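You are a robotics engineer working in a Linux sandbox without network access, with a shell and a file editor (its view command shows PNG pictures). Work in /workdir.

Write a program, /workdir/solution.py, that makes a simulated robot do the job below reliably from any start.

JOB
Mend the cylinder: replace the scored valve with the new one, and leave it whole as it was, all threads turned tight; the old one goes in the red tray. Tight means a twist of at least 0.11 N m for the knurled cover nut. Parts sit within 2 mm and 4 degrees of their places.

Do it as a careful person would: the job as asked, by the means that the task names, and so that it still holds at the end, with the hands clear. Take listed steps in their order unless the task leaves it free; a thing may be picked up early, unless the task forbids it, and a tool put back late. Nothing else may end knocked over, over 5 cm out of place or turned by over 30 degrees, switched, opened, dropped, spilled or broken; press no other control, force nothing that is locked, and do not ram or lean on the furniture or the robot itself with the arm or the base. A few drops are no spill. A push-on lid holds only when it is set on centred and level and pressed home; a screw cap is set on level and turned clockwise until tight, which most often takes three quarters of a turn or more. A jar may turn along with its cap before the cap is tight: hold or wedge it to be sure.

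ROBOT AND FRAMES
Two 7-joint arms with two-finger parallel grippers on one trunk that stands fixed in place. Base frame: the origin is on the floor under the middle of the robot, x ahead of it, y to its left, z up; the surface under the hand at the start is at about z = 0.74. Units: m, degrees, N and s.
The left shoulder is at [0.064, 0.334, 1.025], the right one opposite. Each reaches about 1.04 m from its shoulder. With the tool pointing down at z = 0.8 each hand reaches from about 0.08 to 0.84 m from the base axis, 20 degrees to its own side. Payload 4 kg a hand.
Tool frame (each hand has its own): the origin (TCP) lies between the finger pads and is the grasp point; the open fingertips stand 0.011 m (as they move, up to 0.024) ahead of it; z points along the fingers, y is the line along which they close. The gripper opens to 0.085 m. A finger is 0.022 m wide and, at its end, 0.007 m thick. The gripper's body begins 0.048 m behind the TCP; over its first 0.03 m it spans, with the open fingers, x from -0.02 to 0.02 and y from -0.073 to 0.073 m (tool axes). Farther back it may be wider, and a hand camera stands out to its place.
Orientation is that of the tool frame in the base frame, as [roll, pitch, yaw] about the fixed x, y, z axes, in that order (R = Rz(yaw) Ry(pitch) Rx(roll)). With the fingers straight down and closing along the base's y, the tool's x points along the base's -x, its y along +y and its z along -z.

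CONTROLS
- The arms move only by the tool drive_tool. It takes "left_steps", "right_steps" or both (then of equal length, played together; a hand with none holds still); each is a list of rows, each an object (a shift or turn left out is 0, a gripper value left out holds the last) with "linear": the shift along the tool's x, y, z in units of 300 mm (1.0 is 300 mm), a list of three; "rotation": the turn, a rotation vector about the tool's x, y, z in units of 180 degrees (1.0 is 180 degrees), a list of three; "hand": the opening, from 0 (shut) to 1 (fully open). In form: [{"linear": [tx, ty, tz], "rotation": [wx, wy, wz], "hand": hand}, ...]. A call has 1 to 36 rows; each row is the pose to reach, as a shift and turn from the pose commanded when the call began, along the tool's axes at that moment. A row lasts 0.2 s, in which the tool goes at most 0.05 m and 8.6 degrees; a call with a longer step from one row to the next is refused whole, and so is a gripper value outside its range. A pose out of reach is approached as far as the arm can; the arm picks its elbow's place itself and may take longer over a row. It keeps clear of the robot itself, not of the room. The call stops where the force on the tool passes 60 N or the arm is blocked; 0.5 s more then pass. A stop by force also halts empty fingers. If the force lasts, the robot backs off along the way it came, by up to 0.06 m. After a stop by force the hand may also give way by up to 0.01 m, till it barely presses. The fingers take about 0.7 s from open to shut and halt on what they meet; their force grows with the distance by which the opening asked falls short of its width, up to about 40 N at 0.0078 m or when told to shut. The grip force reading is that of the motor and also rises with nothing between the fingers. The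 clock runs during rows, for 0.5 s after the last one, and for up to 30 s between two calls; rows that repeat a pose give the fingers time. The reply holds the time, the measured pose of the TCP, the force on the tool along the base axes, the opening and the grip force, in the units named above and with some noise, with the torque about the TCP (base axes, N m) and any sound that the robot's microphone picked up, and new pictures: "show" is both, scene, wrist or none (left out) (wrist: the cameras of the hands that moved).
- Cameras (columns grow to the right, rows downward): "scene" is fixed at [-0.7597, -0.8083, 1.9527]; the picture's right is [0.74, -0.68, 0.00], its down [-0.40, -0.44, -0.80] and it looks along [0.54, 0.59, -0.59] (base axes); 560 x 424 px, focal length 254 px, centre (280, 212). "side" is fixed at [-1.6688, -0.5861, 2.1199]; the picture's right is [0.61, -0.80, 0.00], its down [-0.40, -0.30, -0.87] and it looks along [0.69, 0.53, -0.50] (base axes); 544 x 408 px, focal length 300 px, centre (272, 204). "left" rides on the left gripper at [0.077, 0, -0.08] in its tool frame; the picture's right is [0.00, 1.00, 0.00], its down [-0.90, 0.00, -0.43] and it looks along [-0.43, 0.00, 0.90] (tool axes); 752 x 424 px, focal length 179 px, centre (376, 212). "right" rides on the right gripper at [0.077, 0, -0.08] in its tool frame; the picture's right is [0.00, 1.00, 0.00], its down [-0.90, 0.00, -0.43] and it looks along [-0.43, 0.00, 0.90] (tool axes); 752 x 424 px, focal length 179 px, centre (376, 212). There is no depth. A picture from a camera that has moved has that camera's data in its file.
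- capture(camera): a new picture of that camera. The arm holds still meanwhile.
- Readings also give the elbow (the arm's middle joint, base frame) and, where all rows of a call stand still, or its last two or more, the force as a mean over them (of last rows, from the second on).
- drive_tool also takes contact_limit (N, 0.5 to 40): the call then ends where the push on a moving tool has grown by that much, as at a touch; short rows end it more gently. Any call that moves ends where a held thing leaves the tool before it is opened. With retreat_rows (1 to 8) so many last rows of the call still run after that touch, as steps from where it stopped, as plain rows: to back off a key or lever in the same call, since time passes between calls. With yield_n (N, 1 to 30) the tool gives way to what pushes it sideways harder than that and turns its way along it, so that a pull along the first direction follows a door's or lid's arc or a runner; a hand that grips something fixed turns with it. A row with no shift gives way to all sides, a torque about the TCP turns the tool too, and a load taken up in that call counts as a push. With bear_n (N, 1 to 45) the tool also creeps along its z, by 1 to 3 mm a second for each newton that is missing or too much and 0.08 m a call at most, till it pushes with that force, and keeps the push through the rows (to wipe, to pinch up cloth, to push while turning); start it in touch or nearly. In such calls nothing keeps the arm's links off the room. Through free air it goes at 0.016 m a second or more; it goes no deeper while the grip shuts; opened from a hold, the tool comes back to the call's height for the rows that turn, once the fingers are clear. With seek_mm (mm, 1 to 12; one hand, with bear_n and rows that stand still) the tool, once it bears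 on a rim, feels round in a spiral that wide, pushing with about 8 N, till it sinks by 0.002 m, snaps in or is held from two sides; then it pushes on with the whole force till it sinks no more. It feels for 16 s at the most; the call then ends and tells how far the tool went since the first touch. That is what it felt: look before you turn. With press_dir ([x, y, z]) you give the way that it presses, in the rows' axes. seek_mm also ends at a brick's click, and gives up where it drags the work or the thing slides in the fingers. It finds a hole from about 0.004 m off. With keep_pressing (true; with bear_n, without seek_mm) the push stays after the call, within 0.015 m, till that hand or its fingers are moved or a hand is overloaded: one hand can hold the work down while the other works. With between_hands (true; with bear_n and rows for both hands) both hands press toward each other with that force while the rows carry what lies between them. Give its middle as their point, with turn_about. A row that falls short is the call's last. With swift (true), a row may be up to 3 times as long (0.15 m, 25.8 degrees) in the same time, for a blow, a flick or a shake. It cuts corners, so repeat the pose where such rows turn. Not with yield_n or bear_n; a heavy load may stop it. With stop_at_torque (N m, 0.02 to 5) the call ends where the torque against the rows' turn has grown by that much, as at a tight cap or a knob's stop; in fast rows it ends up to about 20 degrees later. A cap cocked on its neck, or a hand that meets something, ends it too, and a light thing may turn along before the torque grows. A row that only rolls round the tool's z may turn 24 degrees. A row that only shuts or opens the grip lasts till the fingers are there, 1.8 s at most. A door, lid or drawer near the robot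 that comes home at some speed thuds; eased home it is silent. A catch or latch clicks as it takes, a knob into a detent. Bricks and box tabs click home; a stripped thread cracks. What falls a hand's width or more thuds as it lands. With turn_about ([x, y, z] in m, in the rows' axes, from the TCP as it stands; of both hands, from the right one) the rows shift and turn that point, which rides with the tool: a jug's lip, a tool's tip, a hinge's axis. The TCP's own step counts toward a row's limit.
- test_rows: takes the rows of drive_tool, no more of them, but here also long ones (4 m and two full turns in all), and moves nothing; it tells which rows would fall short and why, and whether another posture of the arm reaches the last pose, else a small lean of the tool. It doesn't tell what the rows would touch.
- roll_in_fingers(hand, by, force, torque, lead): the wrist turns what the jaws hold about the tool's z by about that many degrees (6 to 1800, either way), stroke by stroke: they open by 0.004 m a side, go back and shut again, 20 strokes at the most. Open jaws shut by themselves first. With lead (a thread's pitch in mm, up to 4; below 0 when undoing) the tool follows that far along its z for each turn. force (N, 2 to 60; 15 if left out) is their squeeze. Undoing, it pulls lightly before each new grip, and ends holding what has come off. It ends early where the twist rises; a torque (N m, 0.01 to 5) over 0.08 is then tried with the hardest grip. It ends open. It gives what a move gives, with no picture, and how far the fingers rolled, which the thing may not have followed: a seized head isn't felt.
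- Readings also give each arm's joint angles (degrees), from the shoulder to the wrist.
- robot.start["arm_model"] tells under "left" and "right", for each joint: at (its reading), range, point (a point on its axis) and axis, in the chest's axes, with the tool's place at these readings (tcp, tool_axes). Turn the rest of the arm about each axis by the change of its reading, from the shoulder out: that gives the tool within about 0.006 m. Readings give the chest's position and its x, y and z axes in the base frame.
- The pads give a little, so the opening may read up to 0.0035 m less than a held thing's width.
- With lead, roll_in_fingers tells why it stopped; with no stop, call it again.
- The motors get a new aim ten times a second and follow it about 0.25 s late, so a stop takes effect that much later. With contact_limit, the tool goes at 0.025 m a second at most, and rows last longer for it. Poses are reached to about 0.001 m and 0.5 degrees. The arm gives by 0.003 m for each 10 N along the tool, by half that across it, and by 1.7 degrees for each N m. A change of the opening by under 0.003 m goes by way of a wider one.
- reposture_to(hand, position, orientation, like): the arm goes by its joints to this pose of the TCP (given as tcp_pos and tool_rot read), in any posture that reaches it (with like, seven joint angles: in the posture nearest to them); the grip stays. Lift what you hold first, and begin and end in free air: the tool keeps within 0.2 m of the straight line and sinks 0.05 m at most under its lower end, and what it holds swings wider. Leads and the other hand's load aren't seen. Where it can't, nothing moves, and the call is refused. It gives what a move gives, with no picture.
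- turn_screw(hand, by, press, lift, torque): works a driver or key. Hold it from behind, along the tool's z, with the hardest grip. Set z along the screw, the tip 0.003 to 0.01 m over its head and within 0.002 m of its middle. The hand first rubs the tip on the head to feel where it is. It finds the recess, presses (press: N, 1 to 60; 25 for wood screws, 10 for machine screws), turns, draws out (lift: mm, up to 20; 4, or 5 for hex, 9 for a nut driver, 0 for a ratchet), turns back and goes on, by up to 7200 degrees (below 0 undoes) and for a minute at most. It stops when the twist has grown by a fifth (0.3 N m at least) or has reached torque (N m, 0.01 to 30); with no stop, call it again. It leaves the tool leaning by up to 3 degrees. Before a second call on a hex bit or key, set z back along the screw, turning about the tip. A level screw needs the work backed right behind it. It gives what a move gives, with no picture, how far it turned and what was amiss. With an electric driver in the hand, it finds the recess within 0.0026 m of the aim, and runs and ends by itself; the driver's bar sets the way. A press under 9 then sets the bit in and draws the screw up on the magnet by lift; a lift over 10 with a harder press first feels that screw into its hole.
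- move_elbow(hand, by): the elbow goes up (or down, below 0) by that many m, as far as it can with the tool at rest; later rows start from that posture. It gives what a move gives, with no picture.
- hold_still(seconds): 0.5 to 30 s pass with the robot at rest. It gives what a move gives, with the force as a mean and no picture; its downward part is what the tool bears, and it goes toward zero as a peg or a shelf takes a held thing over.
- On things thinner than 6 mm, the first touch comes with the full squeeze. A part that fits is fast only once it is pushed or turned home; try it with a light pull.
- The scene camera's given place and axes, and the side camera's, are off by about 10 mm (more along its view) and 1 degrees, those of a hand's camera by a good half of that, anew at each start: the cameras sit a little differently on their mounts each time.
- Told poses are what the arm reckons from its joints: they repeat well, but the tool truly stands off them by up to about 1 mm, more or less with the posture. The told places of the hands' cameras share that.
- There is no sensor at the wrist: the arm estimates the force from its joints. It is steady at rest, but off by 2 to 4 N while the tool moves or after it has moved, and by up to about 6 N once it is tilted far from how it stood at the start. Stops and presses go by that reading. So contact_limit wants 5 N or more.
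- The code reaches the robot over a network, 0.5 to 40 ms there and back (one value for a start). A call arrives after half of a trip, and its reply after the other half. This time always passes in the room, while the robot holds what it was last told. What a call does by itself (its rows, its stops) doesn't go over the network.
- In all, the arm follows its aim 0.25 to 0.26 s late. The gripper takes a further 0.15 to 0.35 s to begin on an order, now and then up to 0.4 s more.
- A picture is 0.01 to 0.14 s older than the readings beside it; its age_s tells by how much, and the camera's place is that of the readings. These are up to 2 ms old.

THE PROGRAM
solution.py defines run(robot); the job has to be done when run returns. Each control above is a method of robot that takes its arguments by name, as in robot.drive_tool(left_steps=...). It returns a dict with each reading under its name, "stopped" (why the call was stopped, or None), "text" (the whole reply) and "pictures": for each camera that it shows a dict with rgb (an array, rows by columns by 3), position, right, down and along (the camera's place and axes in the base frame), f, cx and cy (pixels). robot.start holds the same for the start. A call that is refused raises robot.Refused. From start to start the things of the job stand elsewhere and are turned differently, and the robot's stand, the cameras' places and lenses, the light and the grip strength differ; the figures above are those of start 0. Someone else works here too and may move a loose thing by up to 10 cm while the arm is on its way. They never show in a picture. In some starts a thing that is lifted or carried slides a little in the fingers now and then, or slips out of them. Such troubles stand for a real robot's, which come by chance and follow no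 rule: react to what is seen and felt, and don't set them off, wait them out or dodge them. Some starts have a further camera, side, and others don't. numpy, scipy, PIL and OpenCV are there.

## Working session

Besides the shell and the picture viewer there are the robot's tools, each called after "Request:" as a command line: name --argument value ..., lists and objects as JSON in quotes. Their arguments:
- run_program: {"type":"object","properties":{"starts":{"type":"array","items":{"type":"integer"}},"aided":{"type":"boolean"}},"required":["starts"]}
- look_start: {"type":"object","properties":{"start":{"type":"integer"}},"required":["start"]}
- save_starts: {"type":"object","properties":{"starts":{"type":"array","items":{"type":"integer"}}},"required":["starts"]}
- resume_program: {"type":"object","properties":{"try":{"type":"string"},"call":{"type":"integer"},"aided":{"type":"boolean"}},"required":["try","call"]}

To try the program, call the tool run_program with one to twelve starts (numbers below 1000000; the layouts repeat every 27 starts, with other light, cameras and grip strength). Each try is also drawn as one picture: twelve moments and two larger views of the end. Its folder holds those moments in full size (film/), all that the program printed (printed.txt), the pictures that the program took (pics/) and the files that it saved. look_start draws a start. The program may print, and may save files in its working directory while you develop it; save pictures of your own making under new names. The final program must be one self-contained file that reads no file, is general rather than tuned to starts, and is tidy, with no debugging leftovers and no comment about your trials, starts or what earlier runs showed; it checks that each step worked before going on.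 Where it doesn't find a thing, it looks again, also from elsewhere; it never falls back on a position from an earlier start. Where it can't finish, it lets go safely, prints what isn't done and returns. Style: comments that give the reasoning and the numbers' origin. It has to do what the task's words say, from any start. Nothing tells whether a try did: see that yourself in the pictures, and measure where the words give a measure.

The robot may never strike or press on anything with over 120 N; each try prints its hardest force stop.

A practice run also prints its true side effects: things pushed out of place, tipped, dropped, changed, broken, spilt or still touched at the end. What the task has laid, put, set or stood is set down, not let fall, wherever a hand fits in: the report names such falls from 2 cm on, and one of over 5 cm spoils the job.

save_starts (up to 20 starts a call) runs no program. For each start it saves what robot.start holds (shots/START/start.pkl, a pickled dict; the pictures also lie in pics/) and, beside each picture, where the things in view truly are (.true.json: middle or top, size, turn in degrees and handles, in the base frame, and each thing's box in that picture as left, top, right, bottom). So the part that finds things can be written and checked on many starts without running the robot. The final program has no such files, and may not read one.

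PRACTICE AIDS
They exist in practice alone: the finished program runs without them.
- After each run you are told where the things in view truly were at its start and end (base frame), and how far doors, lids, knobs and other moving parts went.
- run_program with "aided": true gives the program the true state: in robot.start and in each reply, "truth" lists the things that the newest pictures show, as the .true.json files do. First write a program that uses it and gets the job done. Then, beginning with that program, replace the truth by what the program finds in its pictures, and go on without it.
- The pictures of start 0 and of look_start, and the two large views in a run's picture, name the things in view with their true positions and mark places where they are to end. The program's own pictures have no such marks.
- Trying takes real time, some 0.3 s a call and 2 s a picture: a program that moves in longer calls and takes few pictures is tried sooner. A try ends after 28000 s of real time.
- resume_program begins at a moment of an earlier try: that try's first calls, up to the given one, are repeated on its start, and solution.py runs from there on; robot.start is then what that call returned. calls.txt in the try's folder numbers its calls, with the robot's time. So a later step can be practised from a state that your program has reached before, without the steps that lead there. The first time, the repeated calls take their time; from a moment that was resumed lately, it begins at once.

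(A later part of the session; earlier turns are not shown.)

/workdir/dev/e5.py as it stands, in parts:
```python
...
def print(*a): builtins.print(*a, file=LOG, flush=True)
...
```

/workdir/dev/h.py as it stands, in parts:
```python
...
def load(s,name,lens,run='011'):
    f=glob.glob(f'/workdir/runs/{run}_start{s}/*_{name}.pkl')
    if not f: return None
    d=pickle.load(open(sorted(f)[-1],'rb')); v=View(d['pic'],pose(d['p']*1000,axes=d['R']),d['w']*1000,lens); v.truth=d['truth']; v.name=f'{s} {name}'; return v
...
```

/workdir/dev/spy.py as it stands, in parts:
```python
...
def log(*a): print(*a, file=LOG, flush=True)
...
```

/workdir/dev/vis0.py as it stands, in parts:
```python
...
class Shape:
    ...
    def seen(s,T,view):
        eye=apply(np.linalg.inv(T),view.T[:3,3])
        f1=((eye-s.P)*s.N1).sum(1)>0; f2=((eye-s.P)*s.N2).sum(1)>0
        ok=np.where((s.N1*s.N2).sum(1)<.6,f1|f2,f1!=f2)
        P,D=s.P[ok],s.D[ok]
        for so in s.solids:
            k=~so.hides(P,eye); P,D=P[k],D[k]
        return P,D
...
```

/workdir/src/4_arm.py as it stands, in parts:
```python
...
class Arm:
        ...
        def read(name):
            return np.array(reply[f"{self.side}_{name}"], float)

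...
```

Request:
run_program --starts '[0,1,3,4,6,7,8,9,10,11,15,21]' --aided true

```text
start 0: the program ran to its end; ended at 2805 s after 1087 calls; force stops 0; side effects: none; picture: runs/019_start0/film.png
truly, at the start (base frame, m): new valve middle [0.555, -0.319, 0.75], turned -166.0 degrees; steam chest cover middle [0.55, -0.47, 0.847], turned -90.0 degrees; knurled cover nut middle [0.517, -0.428, 0.846], turned -90.0 degrees; knurled cover nut middle [0.584, -0.428, 0.846], turned -90.0 degrees; knurled cover nut middle [0.517, -0.511, 0.846], turned -90.0 degrees; knurled cover nut middle [0.584, -0.511, 0.846], turned -90.0 degrees; worn tray top [0.521, -0.608, 0.744], turned 180.0 degrees; red tray middle [0.521, -0.608, 0.751], turned 180.0 degrees; ashpan middle [0.531, -0.104, 0.766], turned -90.0 degrees
truly, at the end (base frame, m): new valve middle [0.555, -0.319, 0.75], turned -166.0 degrees; steam chest cover middle [0.379, -0.594, 0.753], turned -120.0 degrees; knurled cover nut middle [0.423, -0.426, 0.746], turned -77.0 degrees; knurled cover nut middle [0.495, -0.347, 0.746], turned -83.0 degrees; knurled cover nut middle [0.454, -0.374, 0.746], turned -38.0 degrees; knurled cover nut middle [0.422, -0.514, 0.746], turned -68.0 degrees; scored valve middle [0.545, -0.451, 0.831], turned 90.0 degrees; worn tray top [0.521, -0.608, 0.744], turned 180.0 degrees; ashpan middle [0.532, -0.104, 0.766], turned -90.0 degrees; copper fire ring middle [0.683, -0.1, 0.752], turned -90.0 degrees; firebar middle [0.474, 0.3, 0.761], turned -90.0 degrees; firebar middle [0.496, 0.3, 0.761], turned -90.0 degrees; firebar middle [0.518, 0.3, 0.761], turned -90.0 degrees; firebar middle [0.54, 0.3, 0.761], turned -90.0 degrees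; firebar middle [0.562, 0.3, 0.761], turned -90.0 degrees; firebar rest middle [0.551, 0.3, 0.752], turned -90.0 degrees
The cover has slipped from the fingers.
The scored valve has slipped from the fingers.
Stopped: the scored valve can't be brought to its place. Not done: loop.

start 1: the program ran to its end; ended at 2140 s after 684 calls; force stops 0; side effects: none; picture: runs/019_start1/film.png
truly, at the start (base frame, m): new valve middle [0.638, -0.381, 0.75], turned -145.0 degrees; steam chest cover middle [0.6, -0.52, 0.847], turned -90.0 degrees; knurled cover nut middle [0.566, -0.478, 0.846], turned -90.0 degrees; knurled cover nut middle [0.633, -0.479, 0.846], turned -90.0 degrees; knurled cover nut middle [0.567, -0.561, 0.846], turned -90.0 degrees; knurled cover nut middle [0.634, -0.562, 0.846], turned -90.0 degrees; worn tray top [0.474, -0.549, 0.744], turned -169.0 degrees; red tray middle [0.474, -0.549, 0.751], turned -169.0 degrees; steam chest leaflet middle [0.81, -0.527, 0.873], turned -86.0 degrees
truly, at the end (base frame, m): new valve middle [0.6, -0.525, 0.822], turned -90.0 degrees; steam chest cover middle [0.6, -0.52, 0.847], turned -90.0 degrees; knurled cover nut middle [0.524, -0.408, 0.746], turned -69.0 degrees; knurled cover nut middle [0.576, -0.383, 0.746], turned 7.0 degrees; knurled cover nut middle [0.557, -0.648, 0.746], turned 175.0 degrees; knurled cover nut middle [0.488, -0.444, 0.746], turned -53.0 degrees; scored valve middle [0.47, -0.552, 0.754], turned -102.0 degrees; worn tray top [0.471, -0.549, 0.744], turned -168.0 degrees; steam chest leaflet middle [0.81, -0.527, 0.873], turned -86.0 degrees; red tray middle [0.471, -0.549, 0.751], turned -168.0 degrees; firebar middle [0.524, 0.25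, 0.761], turned -90.0 degrees; firebar middle [0.546, 0.25, 0.761], turned -90.0 degrees; firebar middle [0.568, 0.25, 0.761], turned -90.0 degrees; firebar middle [0.59, 0.25, 0.761], turned -90.0 degrees; firebar middle [0.612, 0.25, 0.761], turned -90.0 degrees; firebar rest middle [0.601, 0.25, 0.752], turned -90.0 degrees
The cover has slipped from the fingers.
The cover has slipped from the fingers.
The new valve has slipped from the fingers.
The new valve has slipped from the fingers.
The new valve has slipped from the fingers.
The cover has slipped from the fingers.
Done: the new valve is fitted, the four nuts are tight, and the scored valve is in the red tray.

start 3: the program ran to its end; ended at 2274 s after 722 calls; force stops 0; side effects: none; picture: runs/019_start3/film.png
truly, at the start (base frame, m): new valve middle [0.532, -0.282, 0.75], turned -38.0 degrees; steam chest cover middle [0.55, -0.47, 0.847], turned -90.0 degrees; knurled cover nut middle [0.517, -0.428, 0.846], turned -90.0 degrees; knurled cover nut middle [0.584, -0.428, 0.846], turned -90.0 degrees; knurled cover nut middle [0.517, -0.511, 0.846], turned -90.0 degrees; knurled cover nut middle [0.584, -0.511, 0.846], turned -90.0 degrees; worn tray top [0.431, -0.475, 0.744], turned -87.0 degrees; ashpan middle [0.531, -0.104, 0.766], turned -90.0 degrees; copper fire ring middle [0.683, -0.1, 0.752], turned -90.0 degrees; red tray middle [0.431, -0.475, 0.751], turned -87.0 degrees; steel fire arch middle [0.666, 0.078, 0.763], turned 0.0 degrees; damper middle [0.661, 0.172, 0.754], turned -90.0 degrees; steam chest leaflet middle [0.806, -0.523, 0.873], turned -74.0 degrees; grate leaflet middle [0.885, 0.1, 0.873], turned -90.0 degrees
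truly, at the end (base frame, m): new valve middle [0.55, -0.475, 0.822], turned -90.0 degrees; steam chest cover middle [0.551, -0.47, 0.847], turned -90.0 degrees; knurled cover nut middle [0.475, -0.357, 0.746], turned 7.0 degrees; knurled cover nut middle [0.55, -0.622, 0.746], turned -110.0 degrees; knurled cover nut middle [0.457, -0.573, 0.746], turned 143.0 degrees; knurled cover nut middle [0.507, -0.598, 0.746], turned -144.0 degrees; scored valve middle [0.431, -0.479, 0.754], turned -90.0 degrees; worn tray top [0.431, -0.475, 0.744], turned -87.0 degrees; red tray middle [0.431, -0.475, 0.751], turned -87.0 degrees; steam chest leaflet middle [0.806, -0.523, 0.873], turned -74.0 degrees; firebar middle [0.474, 0.3, 0.761], turned -90.0 degrees; firebar middle [0.496, 0.3, 0.761], turned -90.0 degrees; firebar middle [0.518, 0.3, 0.761], turned -90.0 degrees; firebar middle [0.54, 0.3, 0.761], turned -90.0 degrees; firebar middle [0.562, 0.3, 0.761], turned -90.0 degrees; firebar rest middle [0.551, 0.3, 0.752], turned -90.0 degrees
The cover has slipped from the fingers.
The scored valve has slipped from the fingers.
The new valve has slipped from the fingers.
The new valve has slipped from the fingers.
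The new valve has slipped from the fingers.
The new valve has slipped from the fingers.
The new valve has slipped from the fingers.
The cover has slipped from the fingers.
Done: the new valve is fitted, the four nuts are tight, and the scored valve is in the red tray.

start 4: the program ran to its end; ended at 2367 s after 732 calls; force stops 0; side effects: none; picture: runs/019_start4/film.png
truly, at the start (base frame, m): new valve middle [0.654, -0.315, 0.75], turned 71.0 degrees; steam chest cover middle [0.55, -0.47, 0.847], turned -90.0 degrees; knurled cover nut middle [0.517, -0.428, 0.846], turned -90.0 degrees; knurled cover nut middle [0.584, -0.428, 0.846], turned -90.0 degrees; knurled cover nut middle [0.517, -0.511, 0.846], turned -90.0 degrees; knurled cover nut middle [0.584, -0.511, 0.846], turned -90.0 degrees; worn tray top [0.523, -0.606, 0.744], turned -177.0 degrees; ashpan middle [0.531, -0.104, 0.766], turned -90.0 degrees; red tray middle [0.523, -0.606, 0.751], turned -177.0 degrees; copper fire ring middle [0.683, -0.1, 0.752], turned -90.0 degrees; steel fire arch middle [0.666, 0.078, 0.763], turned 0.0 degrees
truly, at the end (base frame, m): new valve middle [0.654, -0.315, 0.75], turned 71.0 degrees; steam chest cover middle [0.385, -0.514, 0.753], turned -114.0 degrees; knurled cover nut middle [0.422, -0.426, 0.746], turned -78.0 degrees; knurled cover nut middle [0.454, -0.373, 0.746], turned -65.0 degrees; knurled cover nut middle [0.506, -0.342, 0.746], turned -38.0 degrees; knurled cover nut middle [0.396, -0.583, 0.747], turned -30.0 degrees; scored valve middle [0.55, -0.475, 0.822], turned -90.0 degrees; worn tray top [0.523, -0.607, 0.744], turned -176.0 degrees; red tray middle [0.523, -0.607, 0.751], turned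 -176.0 degrees; firebar middle [0.474, 0.3, 0.761], turned -90.0 degrees; firebar middle [0.496, 0.3, 0.761], turned -90.0 degrees; firebar middle [0.518, 0.3, 0.761], turned -90.0 degrees; firebar middle [0.54, 0.3, 0.761], turned -90.0 degrees; steam chest leaflet middle [0.838, -0.445, 0.873], turned -99.0 degrees; firebar middle [0.562, 0.3, 0.761], turned -90.0 degrees; firebar rest middle [0.551, 0.3, 0.752], turned -90.0 degrees
The cover has slipped from the fingers.
Stopped: the cover can't be brought to its place. Not done: loop.

start 6: the program ran to its end; ended at 2219 s after 653 calls; force stops 0; side effects: none; picture: runs/019_start6/film.png
truly, at the start (base frame, m): new valve middle [0.406, -0.558, 0.75], turned -174.0 degrees; steam chest cover middle [0.6, -0.47, 0.847], turned -90.0 degrees; knurled cover nut middle [0.567, -0.428, 0.846], turned -90.0 degrees; knurled cover nut middle [0.634, -0.428, 0.846], turned -90.0 degrees; knurled cover nut middle [0.567, -0.511, 0.846], turned -90.0 degrees; knurled cover nut middle [0.634, -0.511, 0.846], turned -90.0 degrees; worn tray top [0.627, -0.605, 0.744], turned -165.0 degrees; red tray middle [0.627, -0.605, 0.751], turned -165.0 degrees; ashpan middle [0.581, -0.104, 0.766], turned -90.0 degrees; steam chest leaflet middle [0.848, -0.452, 0.873], turned -86.0 degrees
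truly, at the end (base frame, m): new valve middle [0.406, -0.558, 0.75], turned -174.0 degrees; steam chest cover middle [0.537, -0.642, 0.753], turned -16.0 degrees; knurled cover nut middle [0.473, -0.426, 0.746], turned -97.0 degrees; knurled cover nut middle [0.504, -0.374, 0.746], turned -71.0 degrees; knurled cover nut middle [0.557, -0.342, 0.746], turned -38.0 degrees; knurled cover nut middle [0.473, -0.514, 0.746], turned -82.0 degrees; scored valve middle [0.6, -0.475, 0.822], turned -90.0 degrees; worn tray top [0.633, -0.606, 0.744], turned -166.0 degrees; red tray middle [0.633, -0.606, 0.751], turned -166.0 degrees; steam chest leaflet middle [0.848, -0.452, 0.873], turned -86.0 degrees; firebar middle [0.524, 0.3, 0.761], turned -90.0 degrees; firebar middle [0.546, 0.3, 0.761], turned -90.0 degrees; firebar middle [0.568, 0.3, 0.761], turned -90.0 degrees; firebar middle [0.59, 0.3, 0.761], turned -90.0 degrees; firebar middle [0.612, 0.3, 0.761], turned -90.0 degrees; firebar rest middle [0.601, 0.3, 0.752], turned -90.0 degrees
The cover has slipped from the fingers.
Stopped: the cover can't be brought to its place. Not done: loop.

start 7: the program ran to its end; ended at 2436 s after 756 calls; force stops 0; side effects: none; picture: runs/019_start7/film.png
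truly, at the start (base frame, m): new valve middle [0.501, -0.343, 0.75], turned 32.0 degrees; steam chest cover middle [0.55, -0.47, 0.847], turned -90.0 degrees; knurled cover nut middle [0.516, -0.428, 0.846], turned -90.0 degrees; knurled cover nut middle [0.583, -0.429, 0.846], turned -90.0 degrees; knurled cover nut middle [0.517, -0.511, 0.846], turned -90.0 degrees; knurled cover nut middle [0.584, -0.512, 0.846], turned -90.0 degrees; worn tray top [0.477, -0.595, 0.744], turned 149.0 degrees; ashpan middle [0.531, -0.104, 0.766], turned -90.0 degrees; copper fire ring middle [0.683, -0.1, 0.752], turned -90.0 degrees; steel fire arch middle [0.666, 0.078, 0.763], turned 0.0 degrees; red tray middle [0.477, -0.595, 0.751], turned 149.0 degrees; damper middle [0.661, 0.171, 0.754], turned -90.0 degrees; grate leaflet middle [0.885, 0.1, 0.873], turned -90.0 degrees
truly, at the end (base frame, m): new valve middle [0.501, -0.343, 0.75], turned 32.0 degrees; steam chest cover middle [0.333, -0.455, 0.753], turned -44.0 degrees; knurled cover nut middle [0.414, -0.474, 0.746], turned -96.0 degrees; knurled cover nut middle [0.402, -0.523, 0.746], turned -113.0 degrees; knurled cover nut middle [0.446, -0.382, 0.746], turned -38.0 degrees; knurled cover nut middle [0.422, -0.427, 0.746], turned -53.0 degrees; scored valve middle [0.55, -0.476, 0.822], turned -90.0 degrees; worn tray top [0.477, -0.595, 0.744], turned 149.0 degrees; red tray middle [0.477, -0.595, 0.751], turned 149.0 degrees; firebar middle [0.474, 0.3, 0.761], turned -90.0 degrees; firebar middle [0.496, 0.3, 0.761], turned -90.0 degrees; firebar middle [0.518, 0.3, 0.761], turned -90.0 degrees; firebar middle [0.54, 0.3, 0.761], turned -90.0 degrees; firebar middle [0.562, 0.3, 0.761], turned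 -90.0 degrees; firebar rest middle [0.551, 0.3, 0.752], turned -90.0 degrees; steam chest leaflet middle [0.814, -0.571, 0.873], turned -81.0 degrees
The cover has slipped from the fingers.
Stopped: the cover can't be brought to its place. Not done: loop.

start 8: the program ran to its end; ended at 2261 s after 687 calls; force stops 0; side effects: none; picture: runs/019_start8/film.png
truly, at the start (base frame, m): new valve middle [0.644, -0.336, 0.75], turned -136.0 degrees; steam chest cover middle [0.65, -0.47, 0.847], turned -90.0 degrees; knurled cover nut middle [0.617, -0.428, 0.846], turned -90.0 degrees; knurled cover nut middle [0.684, -0.428, 0.846], turned -90.0 degrees; knurled cover nut middle [0.617, -0.511, 0.846], turned -90.0 degrees; knurled cover nut middle [0.684, -0.511, 0.846], turned -90.0 degrees; worn tray top [0.645, -0.645, 0.744], turned -90.0 degrees; red tray middle [0.645, -0.645, 0.751], turned -90.0 degrees; ashpan middle [0.631, -0.104, 0.766], turned -90.0 degrees
truly, at the end (base frame, m): new valve middle [0.644, -0.336, 0.75], turned -136.0 degrees; steam chest cover middle [0.487, -0.446, 0.753], turned -103.0 degrees; knurled cover nut middle [0.512, -0.404, 0.746], turned -58.0 degrees; knurled cover nut middle [0.554, -0.374, 0.746], turned -67.0 degrees; knurled cover nut middle [0.554, -0.566, 0.746], turned -68.0 degrees; knurled cover nut middle [0.523, -0.514, 0.746], turned -53.0 degrees; scored valve middle [0.65, -0.475, 0.822], turned -90.0 degrees; worn tray top [0.645, -0.645, 0.744], turned -90.0 degrees; firebar middle [0.574, 0.3, 0.761], turned -90.0 degrees; red tray middle [0.645, -0.645, 0.751], turned -90.0 degrees; firebar middle [0.596, 0.3, 0.761], turned -90.0 degrees; firebar middle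 [0.618, 0.3, 0.761], turned -90.0 degrees; firebar middle [0.64, 0.3, 0.761], turned -90.0 degrees; firebar middle [0.662, 0.3, 0.761], turned -90.0 degrees; firebar rest middle [0.651, 0.3, 0.752], turned -90.0 degrees
The cover has slipped from the fingers.
Stopped: the cover can't be brought to its place. Not done: loop.

start 9: the program ran to its end; ended at 2178 s after 689 calls; force stops 0; side effects: none; picture: runs/019_start9/film.png
truly, at the start (base frame, m): new valve middle [0.39, -0.331, 0.75], turned 42.0 degrees; steam chest cover middle [0.55, -0.47, 0.847], turned -90.0 degrees; knurled cover nut middle [0.516, -0.428, 0.846], turned -90.0 degrees; knurled cover nut middle [0.583, -0.429, 0.846], turned -90.0 degrees; knurled cover nut middle [0.517, -0.511, 0.846], turned -90.0 degrees; knurled cover nut middle [0.584, -0.512, 0.846], turned -90.0 degrees; worn tray top [0.545, -0.645, 0.744], turned -90.0 degrees; red tray middle [0.545, -0.645, 0.751], turned -90.0 degrees; ashpan middle [0.531, -0.104, 0.766], turned -90.0 degrees
truly, at the end (base frame, m): new valve middle [0.551, -0.475, 0.822], turned -90.0 degrees; steam chest cover middle [0.55, -0.47, 0.847], turned -90.0 degrees; knurled cover nut middle [0.422, -0.426, 0.746], turned -80.0 degrees; knurled cover nut middle [0.454, -0.374, 0.746], turned -82.0 degrees; knurled cover nut middle [0.507, -0.342, 0.746], turned -38.0 degrees; knurled cover nut middle [0.423, -0.514, 0.746], turned -68.0 degrees; scored valve middle [0.547, -0.646, 0.754], turned -15.0 degrees; worn tray top [0.545, -0.646, 0.744], turned -90.0 degrees; red tray middle [0.545, -0.646, 0.751], turned -90.0 degrees; firebar middle [0.474, 0.3, 0.761], turned -90.0 degrees; firebar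 middle [0.496, 0.3, 0.761], turned -90.0 degrees; firebar middle [0.518, 0.3, 0.761], turned -90.0 degrees; firebar middle [0.54, 0.3, 0.761], turned -90.0 degrees; firebar middle [0.562, 0.3, 0.761], turned -90.0 degrees; steam chest leaflet middle [0.863, -0.392, 0.873], turned -91.0 degrees; firebar rest middle [0.551, 0.3, 0.752], turned -90.0 degrees
The scored valve has slipped from the fingers.
The new valve has slipped from the fingers.
The new valve has slipped from the fingers.
The new valve has slipped from the fingers.
The cover has slipped from the fingers.
Done: the new valve is fitted, the four nuts are tight, and the scored valve is in the red tray.

start 10: the program ran to its end; ended at 2729 s after 839 calls; force stops 0; side effects: none; picture: runs/019_start10/film.png
truly, at the start (base frame, m): new valve middle [0.568, -0.314, 0.75], turned 12.0 degrees; steam chest cover middle [0.55, -0.47, 0.847], turned -90.0 degrees; knurled cover nut middle [0.517, -0.428, 0.846], turned -90.0 degrees; knurled cover nut middle [0.584, -0.428, 0.846], turned -90.0 degrees; knurled cover nut middle [0.517, -0.511, 0.846], turned -90.0 degrees; knurled cover nut middle [0.584, -0.511, 0.846], turned -90.0 degrees; worn tray top [0.545, -0.645, 0.744], turned -90.0 degrees; ashpan middle [0.531, -0.104, 0.766], turned -90.0 degrees
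truly, at the end (base frame, m): new valve middle [0.552, -0.472, 0.833], turned -73.0 degrees; steam chest cover middle [0.386, -0.341, 0.753], turned -75.0 degrees; knurled cover nut middle [0.422, -0.425, 0.746], turned -85.0 degrees; knurled cover nut middle [0.454, -0.566, 0.746], turned -112.0 degrees; knurled cover nut middle [0.474, -0.358, 0.746], turned -38.0 degrees; knurled cover nut middle [0.422, -0.514, 0.746], turned -68.0 degrees; scored valve middle [0.547, -0.65, 0.754], turned -75.0 degrees; worn tray top [0.545, -0.645, 0.744], turned -90.0 degrees; red tray middle [0.545, -0.645, 0.751], turned -90.0 degrees; firebar middle [0.474, 0.3, 0.761], turned -90.0 degrees; steam chest leaflet middle [0.829, -0.412, 0.873], turned -89.0 degrees; firebar middle [0.496, 0.3, 0.761], turned -90.0 degrees; firebar middle [0.518, 0.3, 0.761], turned -90.0 degrees; firebar middle [0.54, 0.3, 0.761], turned -90.0 degrees; firebar middle [0.562, 0.3, 0.761], turned -90.0 degrees; firebar rest middle [0.551, 0.3, 0.752], turned -90.0 degrees
The new valve has slipped from the fingers.
The new valve has slipped from the fingers.
The new valve has slipped from the fingers.
The new valve has slipped from the fingers.
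Stopped: the new valve can't be brought to its place. Not done: loop.

start 11: the program ran to its end; ended at 2123 s after 655 calls; force stops 0; side effects: none; picture: runs/019_start11/film.png
truly, at the start (base frame, m): new valve middle [0.32, -0.547, 0.75], turned 50.0 degrees; steam chest cover middle [0.55, -0.47, 0.847], turned -90.0 degrees; knurled cover nut middle [0.517, -0.428, 0.846], turned -90.0 degrees; knurled cover nut middle [0.584, -0.428, 0.846], turned -90.0 degrees; knurled cover nut middle [0.517, -0.511, 0.846], turned -90.0 degrees; knurled cover nut middle [0.584, -0.511, 0.846], turned -90.0 degrees; worn tray top [0.682, -0.523, 0.744], turned -10.0 degrees; ashpan middle [0.531, -0.104, 0.766], turned -90.0 degrees
truly, at the end (base frame, m): new valve middle [0.32, -0.547, 0.75], turned 50.0 degrees; steam chest cover middle [0.472, -0.809, 0.753], turned 9.0 degrees; knurled cover nut middle [0.422, -0.425, 0.746], turned -79.0 degrees; knurled cover nut middle [0.506, -0.341, 0.746], turned -127.0 degrees; knurled cover nut middle [0.474, -0.581, 0.746], turned 172.0 degrees; knurled cover nut middle [0.422, -0.513, 0.746], turned -94.0 degrees; scored valve middle [0.55, -0.475, 0.822], turned -90.0 degrees; worn tray top [0.682, -0.523, 0.744], turned -10.0 degrees; red tray middle [0.682, -0.523, 0.751], turned -10.0 degrees; steam chest leaflet middle [0.881, -0.44, 0.873], turned -90.0 degrees; firebar middle [0.474, 0.3, 0.761], turned -90.0 degrees; firebar middle [0.496, 0.3, 0.761], turned -90.0 degrees; firebar middle [0.518, 0.3, 0.761], turned -90.0 degrees; firebar middle [0.54, 0.3, 0.761], turned -90.0 degrees; firebar middle [0.562, 0.3, 0.761], turned -90.0 degrees; firebar rest middle [0.551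, 0.3, 0.752], turned -90.0 degrees
The cover has slipped from the fingers.
Stopped: the cover can't be brought to its place. Not done: loop.

start 15: the program ran to its end; ended at 2513 s after 694 calls; force stops 0; side effects: none; picture: runs/019_start15/film.png
truly, at the start (base frame, m): new valve middle [0.461, -0.298, 0.75], turned -91.0 degrees; steam chest cover middle [0.55, -0.47, 0.847], turned -90.0 degrees; knurled cover nut middle [0.516, -0.428, 0.846], turned -90.0 degrees; knurled cover nut middle [0.583, -0.429, 0.846], turned -90.0 degrees; knurled cover nut middle [0.517, -0.511, 0.846], turned -90.0 degrees; knurled cover nut middle [0.584, -0.512, 0.846], turned -90.0 degrees; worn tray top [0.424, -0.528, 0.744], turned 12.0 degrees; red tray middle [0.424, -0.528, 0.751], turned 12.0 degrees; ashpan middle [0.531, -0.104, 0.766], turned -90.0 degrees
truly, at the end (base frame, m): new valve middle [0.549, -0.466, 0.822], turned -85.0 degrees; steam chest cover middle [0.55, -0.686, 0.753], turned -120.0 degrees; knurled cover nut middle [0.473, -0.358, 0.746], turned -82.0 degrees; knurled cover nut middle [0.55, -0.334, 0.746], turned 8.0 degrees; knurled cover nut middle [0.517, -0.602, 0.746], turned -142.0 degrees; knurled cover nut middle [0.422, -0.425, 0.746], turned -52.0 degrees; scored valve middle [0.424, -0.533, 0.754], turned -75.0 degrees; worn tray top [0.424, -0.528, 0.744], turned 12.0 degrees; red tray middle [0.424, -0.528, 0.751], turned 12.0 degrees; steam chest leaflet middle [0.815, -0.477, 0.873], turned -72.0 degrees; firebar middle [0.474, 0.3, 0.761], turned -90.0 degrees; firebar middle [0.496, 0.3, 0.761], turned -90.0 degrees; firebar middle [0.518, 0.3, 0.761], turned -90.0 degrees; firebar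 middle [0.54, 0.3, 0.761], turned -90.0 degrees; firebar middle [0.562, 0.3, 0.761], turned -90.0 degrees; firebar rest middle [0.551, 0.3, 0.752], turned -90.0 degrees
The cover has slipped from the fingers.
The scored valve has slipped from the fingers.
The new valve has slipped from the fingers.
The new valve has slipped from the fingers.
Stopped: the new valve can't be brought to its place. Not done: loop.

start 21: the program ran to its end; ended at 2819 s after 928 calls; force stops 0; side effects: none; picture: runs/019_start21/film.png
truly, at the start (base frame, m): new valve middle [0.434, -0.305, 0.75], turned 18.0 degrees; steam chest cover middle [0.55, -0.47, 0.847], turned -90.0 degrees; knurled cover nut middle [0.516, -0.428, 0.846], turned -90.0 degrees; knurled cover nut middle [0.583, -0.429, 0.846], turned -90.0 degrees; knurled cover nut middle [0.517, -0.511, 0.846], turned -90.0 degrees; knurled cover nut middle [0.584, -0.512, 0.846], turned -90.0 degrees; worn tray top [0.415, -0.508, 0.744], turned -91.0 degrees; red tray middle [0.415, -0.508, 0.751], turned -91.0 degrees; steam chest leaflet middle [0.763, -0.604, 0.873], turned -85.0 degrees; ashpan middle [0.531, -0.104, 0.766], turned -90.0 degrees
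truly, at the end (base frame, m): new valve middle [0.554, -0.464, 0.822], turned 93.0 degrees; steam chest cover middle [0.55, -0.678, 0.753], turned -105.0 degrees; knurled cover nut middle [0.474, -0.358, 0.746], turned -90.0 degrees; knurled cover nut middle [0.55, -0.333, 0.746], turned 7.0 degrees; knurled cover nut middle [0.506, -0.598, 0.746], turned 44.0 degrees; knurled cover nut middle [0.438, -0.394, 0.746], turned -20.0 degrees; scored valve middle [0.415, -0.511, 0.754], turned -105.0 degrees; worn tray top [0.415, -0.508, 0.744], turned -91.0 degrees; steam chest leaflet middle [0.763, -0.604, 0.873], turned -85.0 degrees; red tray middle [0.415, -0.508, 0.751], turned -91.0 degrees; firebar middle [0.474, 0.3, 0.761], turned -90.0 degrees; firebar middle [0.496, 0.3, 0.761], turned -90.0 degrees; firebar middle [0.518, 0.3, 0.761], turned -90.0 degrees; firebar middle [0.54, 0.3, 0.761], turned -90.0 degrees; firebar middle [0.562, 0.3, 0.761], turned -90.0 degrees; firebar rest middle [0.551, 0.3, 0.752], turned -90.0 degrees
Nut 2 has slipped from the fingers.
Nut 3 has slipped from the fingers.
Nut 3 has slipped from the fingers.
The new valve has slipped from the fingers.
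The new valve has slipped from the fingers.
Stopped: the new valve can't be brought to its place. Not done: loop.
```

```bash
cd /workdir; cat dev/lg.sh; for s in 4 8; do f=runs/019_start$s/log.txt; n=$(grep -n INJECT $f | head -1 | cut -d: -f1); echo "== $s $n"; sed -n "$n,\$p" $f | grep -v "drive\|travel\|look_from\|search\|handiest\|move_" | cut -c1-170 | awk '/< match/{m++; if(m>3) next} !/< match/{m=0} {print}' | head -60; done
```

```text
#!/bin/bash
# lg.sh run from to : compact log
sed -n "$2,$3p" /workdir/runs/$1/log.txt | grep -v "> travel\|< handiest\|> sight\|< sight\|> height_error\|> let_go" | sed -E 's/^ +//; s/drive right_=/d/; s/stopped in row [0-9]+ \(right hand\): the force on the tool changed.*pose ?/TOUCH/; s/ t [0-9.]+ / /; s/, /,/g; s/\.0\b//g; s/ +/ /g; s/ \([0-9.]+s\)//' | cut -c1-${4:-210}
== 4 324
INJECT [ 464. -532.  905.]
  > recover the cover
   > look_round [464.5, -531.7, 834.0]
     #154 capture  T scored [550.0, -475.0, 822.0] -90.0 0
     #158 capture  T scored [550.0, -475.0, 822.0] -90.0 0
     #162 capture  T scored [550.0, -475.0, 822.0] -90.0 0
   < look_round = [V V V] (0.2s)
   > look_for the cover [V V V]
    > likely_places the cover [V V V] True
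    < likely_places = [[502.5, -606.8, 740.3] [510.6, -602.3, 740.3] [516.0, -613.0, 740.3] ..4] (10.8s)
    < match the cover [V V V] [502.5, -606.8, 740.3] True = [<505.8 -609.2 753.3 y-86.4 t0.0> 0.30] (1.8s)
    < match the cover [V V V] [510.6, -602.3, 740.3] True = [<505.8 -609.2 754.0 y-86.5 t0.0> 0.30] (1.7s)
    < match the cover [V V V] [516.0, -613.0, 740.3] True = [<505.8 -609.2 754.5 y-86.5 t0.0> 0.30] (1.8s)
    > look_round [505.8, -609.2, 767.2]
      #166 capture  T knurled [396.0, -583.0, 747.0] -30.0 90
      #171 capture  T knurled [396.0, -583.0, 747.0] -30.0 90
      #176 capture  T knurled [396.0, -583.0, 747.0] -30.0 90
    < look_round = [V V V] (0.3s)
    < match the cover [V V V] [505.8, -609.2, 754.0] True = [<505.0 -608.8 755.6 y-86.2 t0.0> 0.31] (5.6s)
  > pick the cover
   > aim_at the cover
   < aim_at = [<505.0 -608.8 786.9 y3.8 t180.0> 20.78] (0.0s)
   > aim_at the cover
   < aim_at = [<505.0 -608.8 786.9 y3.8 t180.0> 20.78] (0.0s)
  > recover the cover
   > look_round [505.0, -608.8, 834.0]
     #192 capture  T scored [550.0, -475.0, 822.0] -90.0 0
     #195 capture  T knurled [396.0, -583.0, 747.0] -30.0 90
     #198 capture  T scored [550.0, -475.0, 822.0] -90.0 0
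   < look_round = [V V V] (0.2s)
   > look_for the cover [V V V]
    > likely_places the cover [V V V] True
    < likely_places = [[518.1, -611.9, 740.3] [509.3, -612.4, 740.3] [509.7, -604.7, 740.3] ..4] (11.1s)
    < match the cover [V V V] [518.1, -611.9, 740.3] True = [<503.5 -606.7 748.6 y-84.4 t14.0> 0.32] (2.1s)
    < match the cover [V V V] [509.3, -612.4, 740.3] True = [<503.4 -606.8 748.6 y-84.5 t14.0> 0.32] (1.9s)
    < match the cover [V V V] [509.7, -604.7, 740.3] True = [<503.4 -606.8 748.7 y-84.4 t14.0> 0.32] (1.7s)
    > look_round [506.6, -606.5, 761.5]
      #200 capture  T knurled [396.0, -583.0, 747.0] -30.0 90
      #206 capture  T knurled [396.0, -583.0, 747.0] -30.0 90
      #212 capture  T knurled [396.0, -583.0, 747.0] -30.0 90
    < look_round = [V V V] (0.3s)
    < match the cover [V V V] [506.6, -606.5, 739.0] True = [<506.4 -608.7 755.7 y-86.2 t0.0> 0.30] (5.7s)
  > pick the cover
   > aim_at the cover
   < aim_at = [<506.4 -608.7 787.0 y-176.2 t180.0> 20.78] (0.0s)
   > aim_at the cover
   < aim_at = [<506.4 -608.7 787.0 y-176.2 t180.0> 20.78] (0.0s)
  > recover the cover
   > look_round [506.4, -608.7, 834.0]
     #228 capture  T scored [550.0, -475.0, 822.0] -90.0 0
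     #231 capture  T scored [550.0, -475.0, 822.0] -90.0 0
     #236 capture  T scored [550.0, -475.0, 822.0] -90.0 0
   < look_round = [V V V] (0.2s)
   > look_for the cover [V V V]
    > likely_places the cover [V V V] True
    < likely_places = [[518.1, -612.2, 740.3] [501.8, -605.5, 740.3] [509.9, -612.6, 740.3] ..4] (10.7s)
    < match the cover [V V V] [518.1, -612.2, 740.3] True = [<504.7 -609.2 751.9 y-86.4 t14.0> 0.32] (1.8s)
    < match the cover [V V V] [501.8, -605.5, 740.3] True = [<504.7 -609.2 752.4 y-86.3 t14.0> 0.32] (1.8s)
    < match the cover [V V V] [509.9, -612.6, 740.3] True = [<504.4 -609.2 750.8 y-86.5 t14.0> 0.31] (2.0s)
    > look_round [507.9, -609.0, 765.2]
== 8 sed: -e expression #1, char 1: unknown command: ','
```

```bash
cd /workdir && cat > dev/rec.py <<'E'
import sys,re,glob,pickle,numpy as np
# recoveries: what was concluded, and the truth
for f in sorted(glob.glob(f'/workdir/runs/{sys.argv[1]}*/log.txt')):
    d=f[:-8]; print('==',d.split('/')[-1]); L=open(f).read().split('\n'); seen={}
    for i,l in enumerate(L):
        if l.strip().startswith('> recover'):
            name=l.strip()[10:]; ind=len(l)-len(l.lstrip()); j=i+1
            while j<len(L) and len(L[j])-len(L[j].lstrip())>ind: j+=1
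            caps=[int(x.split()[0][1:]) for x in L[i:j] if ' capture' in x]
            key={'the cover':'steam chest cover','the scored valve':'scored','the new valve':'new'}.get(name)
            if not key: continue
            tr=None
            for c in caps:
                for t in pickle.load(open(f'{d}/{c:04d}.pkl','rb'))['truth'] or []:
                    if t['name'].startswith(key) and 'centre' in t: tr=((np.array(t['centre'])*1000).round().astype(int).tolist(),t.get('yaw'),t.get('tilt'))
            last=[x for k,x in enumerate(L[i:j]) if '< match' in x and '< look_round' in L[i+k-1]]
            k=(name,str(tr)); seen[k]=seen.get(k,0)+1
            if seen[k]<=2: print(i+1,f'#{caps[0]}',name[4:9],tr,'|',' '.join(x.split('= [')[-1].split(']')[0] for x in last))
    print({k[0][4:9]+k[1]:v for k,v in seen.items() if v>2})
E
python dev/rec.py 019
```

```text
== 019_start0
340 #168 cover ([541, -479, 854], -88.0, 17) | <538.9 -481.6 842.1 y-87.5 t16.9> 0.63
534 #241 score ([546, -453, 831], 95.0, 138) | <526.7 -181.7 763.4 y178.3 t95.4> 0.24
628 #276 score ([546, -453, 831], 95.0, 138) | <477.9 -147.9 762.7 y-91.5 t101.1> 0.22
880 #387 score ([545, -451, 831], 92.0, 136) | <527.1 -181.4 762.7 y179.7 t93.4> 0.23
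974 #421 score ([545, -451, 831], 92.0, 136) | <736.2 -625.4 756.3 y-31.7 t22.0> 0.30
1947 #1041 score ([545, -451, 831], 90.0, 136) | <528.2 -181.8 763.8 y-178.2 t95.1> 0.21
{'score([546, -453, 831], 95.0, 138)': 4, 'score([545, -451, 831], 92.0, 136)': 8}
== 019_start1
318 #146 cover ([600, -520, 847], -90.0, 0) | <599.1 -519.6 834.7 y-89.9 t0.0> 0.55
404 #173 cover ([600, -520, 847], -90.0, 0) | <599.8 -519.8 834.6 y-89.5 t0.0> 0.55
665 #277 new v ([600, -507, 822], -91.0, 0) | <598.9 -505.3 812.2 y-91.1 t0.0> 0.50
847 #340 new v ([499, -525, 757], -42.0, 110) | <502.9 -516.3 760.9 y-41.6 t109.2> 0.54
1031 #460 new v ([392, -418, 750], -19.0, 0) | <389.4 -416.8 740.4 y-19.7 t0.0> 0.41
1187 #522 new v ([596, -521, 830], -94.0, 20) | <593.5 -522.1 821.0 y-93.5 t20.2> 0.53
1414 #616 cover ([592, -532, 855], -87.0, 18) | <587.7 -533.9 842.6 y-86.7 t17.8> 0.62
{}
== 019_start10
428 #192 new v ([554, -374, 750], -25.0, 0) | <551.5 -372.7 740.2 y-25.9 t0.0> 0.36
650 #300 new v ([551, -475, 822], -90.0, 0) | <550.3 -472.4 811.9 y-89.4 t0.0> 0.41
807 #357 new v ([550, -475, 822], -91.0, 0) | <550.0 -472.4 812.0 y-90.5 t0.0> 0.41
930 #398 new v ([551, -471, 833], -67.0, 90) | <546.9 -456.6 838.2 y105.5 t104.3> 0.42
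1029 #441 new v ([551, -471, 833], -84.0, 90) | <548.1 -461.0 835.8 y-101.3 t89.3> 0.49
1121 #471 new v ([551, -471, 833], -84.0, 90) | <548.9 -461.0 835.9 y-18.1 t88.5> 0.49
1214 #505 new v ([552, -472, 833], -73.0, 90) | <548.2 -462.7 835.7 y-93.4 t87.9> 0.48
1308 #539 new v ([552, -472, 833], -73.0, 90) | <549.0 -462.6 836.1 y-36.8 t88.1> 0.49
{'new v([552, -472, 833], -73.0, 90)': 11}
== 019_start11
347 #176 cover ([472, -809, 753], 9.0, 180) | <664.7 -519.6 754.3 y80.1 t0.0> 0.29
423 #211 cover ([472, -809, 753], 9.0, 180) | <701.3 -526.8 757.0 y80.3 t0.0> 0.32
{'cover([472, -809, 753], 9.0, 180)': 12}
== 019_start15
336 #162 cover ([550, -470, 847], -90.0, 0) | <549.1 -470.6 834.1 y-89.9 t0.0> 0.48
465 #209 score ([550, -476, 822], -90.0, 0) | <547.9 -473.7 811.6 y-90.6 t0.0> 0.39
628 #268 new v ([550, -475, 822], -90.0, 0) | <548.3 -473.0 811.9 y-89.9 t0.0> 0.47
748 #308 new v ([549, -466, 822], -85.0, 180) | <547.5 -463.4 832.3 y-84.9 t176.3> 0.51
840 #339 new v ([549, -466, 822], -85.0, 180) | <547.3 -463.0 831.7 y-85.2 t176.1> 0.51
{'new v([549, -466, 822], -85.0, 180)': 14}
== 019_start21
816 #374 new v ([537, -239, 750], -127.0, 0) | <538.1 -236.4 740.3 y-126.4 t0.0> 0.38
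1051 #479 new v ([554, -463, 822], 93.0, 180) | <553.6 -466.0 833.9 y93.0 t177.0> 0.48
1147 #518 new v ([554, -463, 822], 93.0, 180) | <553.5 -465.8 833.0 y92.1 t176.1> 0.47
1604 #675 new v ([554, -464, 822], 93.0, 180) | <553.7 -465.7 833.2 y91.7 t177.0> 0.48
1694 #706 new v ([554, -464, 822], 93.0, 180) | <553.7 -465.8 832.8 y91.8 t177.2> 0.47
{'new v([554, -463, 822], 93.0, 180)': 6, 'new v([554, -464, 822], 93.0, 180)': 8}
== 019_start3
329 #157 cover ([542, -463, 865], -88.0, 0) | <541.2 -463.6 852.3 y-88.4 t0.0> 0.59
461 #202 score ([550, -475, 822], -90.0, 0) | <549.3 -473.0 812.0 y-89.2 t0.0> 0.41
624 #257 new v ([550, -475, 822], -90.0, 0) | <549.5 -472.5 812.4 y-89.2 t0.0> 0.49
744 #294 new v ([550, -475, 822], -90.0, 0) | <549.7 -472.7 812.1 y-90.3 t0.0> 0.49
890 #344 new v ([494, -310, 750], 4.0, 0) | <491.1 -310.3 739.8 y4.0 t0.0> 0.40
1045 #399 new v ([550, -476, 822], -90.0, 0) | <549.0 -472.9 811.9 y-89.5 t0.0> 0.49
1188 #448 new v ([450, -179, 750], -175.0, 180) | None 0.00 <452.8 -179.0 758.5 y-174.1 t178.1> 0.43
1445 #627 new v ([428, -705, 750], -135.0, 0) | <428.7 -703.3 739.8 y-134.8 t0.0> 0.41
1617 #695 cover ([550, -469, 847], -90.0, 0) | <550.0 -469.4 834.4 y-90.0 t0.0> 0.51
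{}
== 019_start4
326 #154 cover ([385, -514, 753], -114.0, 180) | <505.0 -608.8 755.6 y-86.2 t0.0> 0.31
405 #192 cover ([385, -514, 753], -114.0, 180) | <506.4 -608.7 755.7 y-86.2 t0.0> 0.30
{'cover([385, -514, 753], -114.0, 180)': 13}
== 019_start6
329 #159 cover ([554, -650, 754], 3.0, 177) | <621.4 -464.7 829.6 y0.2 t0.0> 0.28
415 #184 cover ([554, -650, 754], 3.0, 177) | <619.8 -463.1 828.7 y2.2 t0.0> 0.28
1034 #436 cover ([537, -642, 753], -16.0, 178) | <643.1 -612.6 757.2 y14.1 t0.0> 0.30
1131 #482 cover ([537, -642, 753], -16.0, 178) | <638.7 -606.1 740.3 y13.7 t0.0> 0.29
{'cover([554, -650, 754], 3.0, 177)': 8, 'cover([537, -642, 753], -16.0, 178)': 4}
== 019_start7
329 #158 cover ([333, -455, 753], -44.0, 180) | <332.7 -454.6 760.3 y-44.4 t0.0> 0.50
424 #195 cover ([333, -455, 753], -44.0, 180) | <461.3 -586.6 757.0 y58.8 t0.0> 0.32
{'cover([333, -455, 753], -44.0, 180)': 14}
== 019_start8
317 #147 cover ([487, -446, 753], -103.0, 180) | <487.5 -445.5 760.4 y77.2 t0.0> 0.49
392 #182 cover ([487, -446, 753], -103.0, 180) | <487.4 -445.4 760.8 y77.1 t0.0> 0.49
{'cover([487, -446, 753], -103.0, 180)': 14}
== 019_start9
370 #176 score ([452, -595, 759], -150.0, 110) | <459.8 -601.5 762.4 y-148.6 t109.2> 0.36
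515 #252 score ([359, -190, 750], 22.0, 0) | <355.7 -190.4 740.0 y22.6 t0.0> 0.44
687 #321 new v ([556, -460, 826], -148.0, 170) | <556.5 -457.7 837.0 y-148.1 t172.8> 0.46
782 #354 new v ([556, -460, 826], -148.0, 170) | <556.5 -457.7 837.2 y-148.6 t171.5> 0.45
979 #480 new v ([365, -464, 750], 60.0, 0) | <364.5 -465.6 740.0 y61.7 t0.0> 0.39
1074 #522 new v ([367, -471, 750], 65.0, 0) | <366.3 -472.4 740.0 y66.2 t0.0> 0.38
1168 #560 new v ([390, -469, 750], 87.0, 0) | <390.4 -470.5 740.0 y87.8 t0.0> 0.41
1324 #624 cover ([449, -573, 759], -101.0, 7) | <449.5 -570.3 746.6 y79.1 t7.0> 0.60
{}
```

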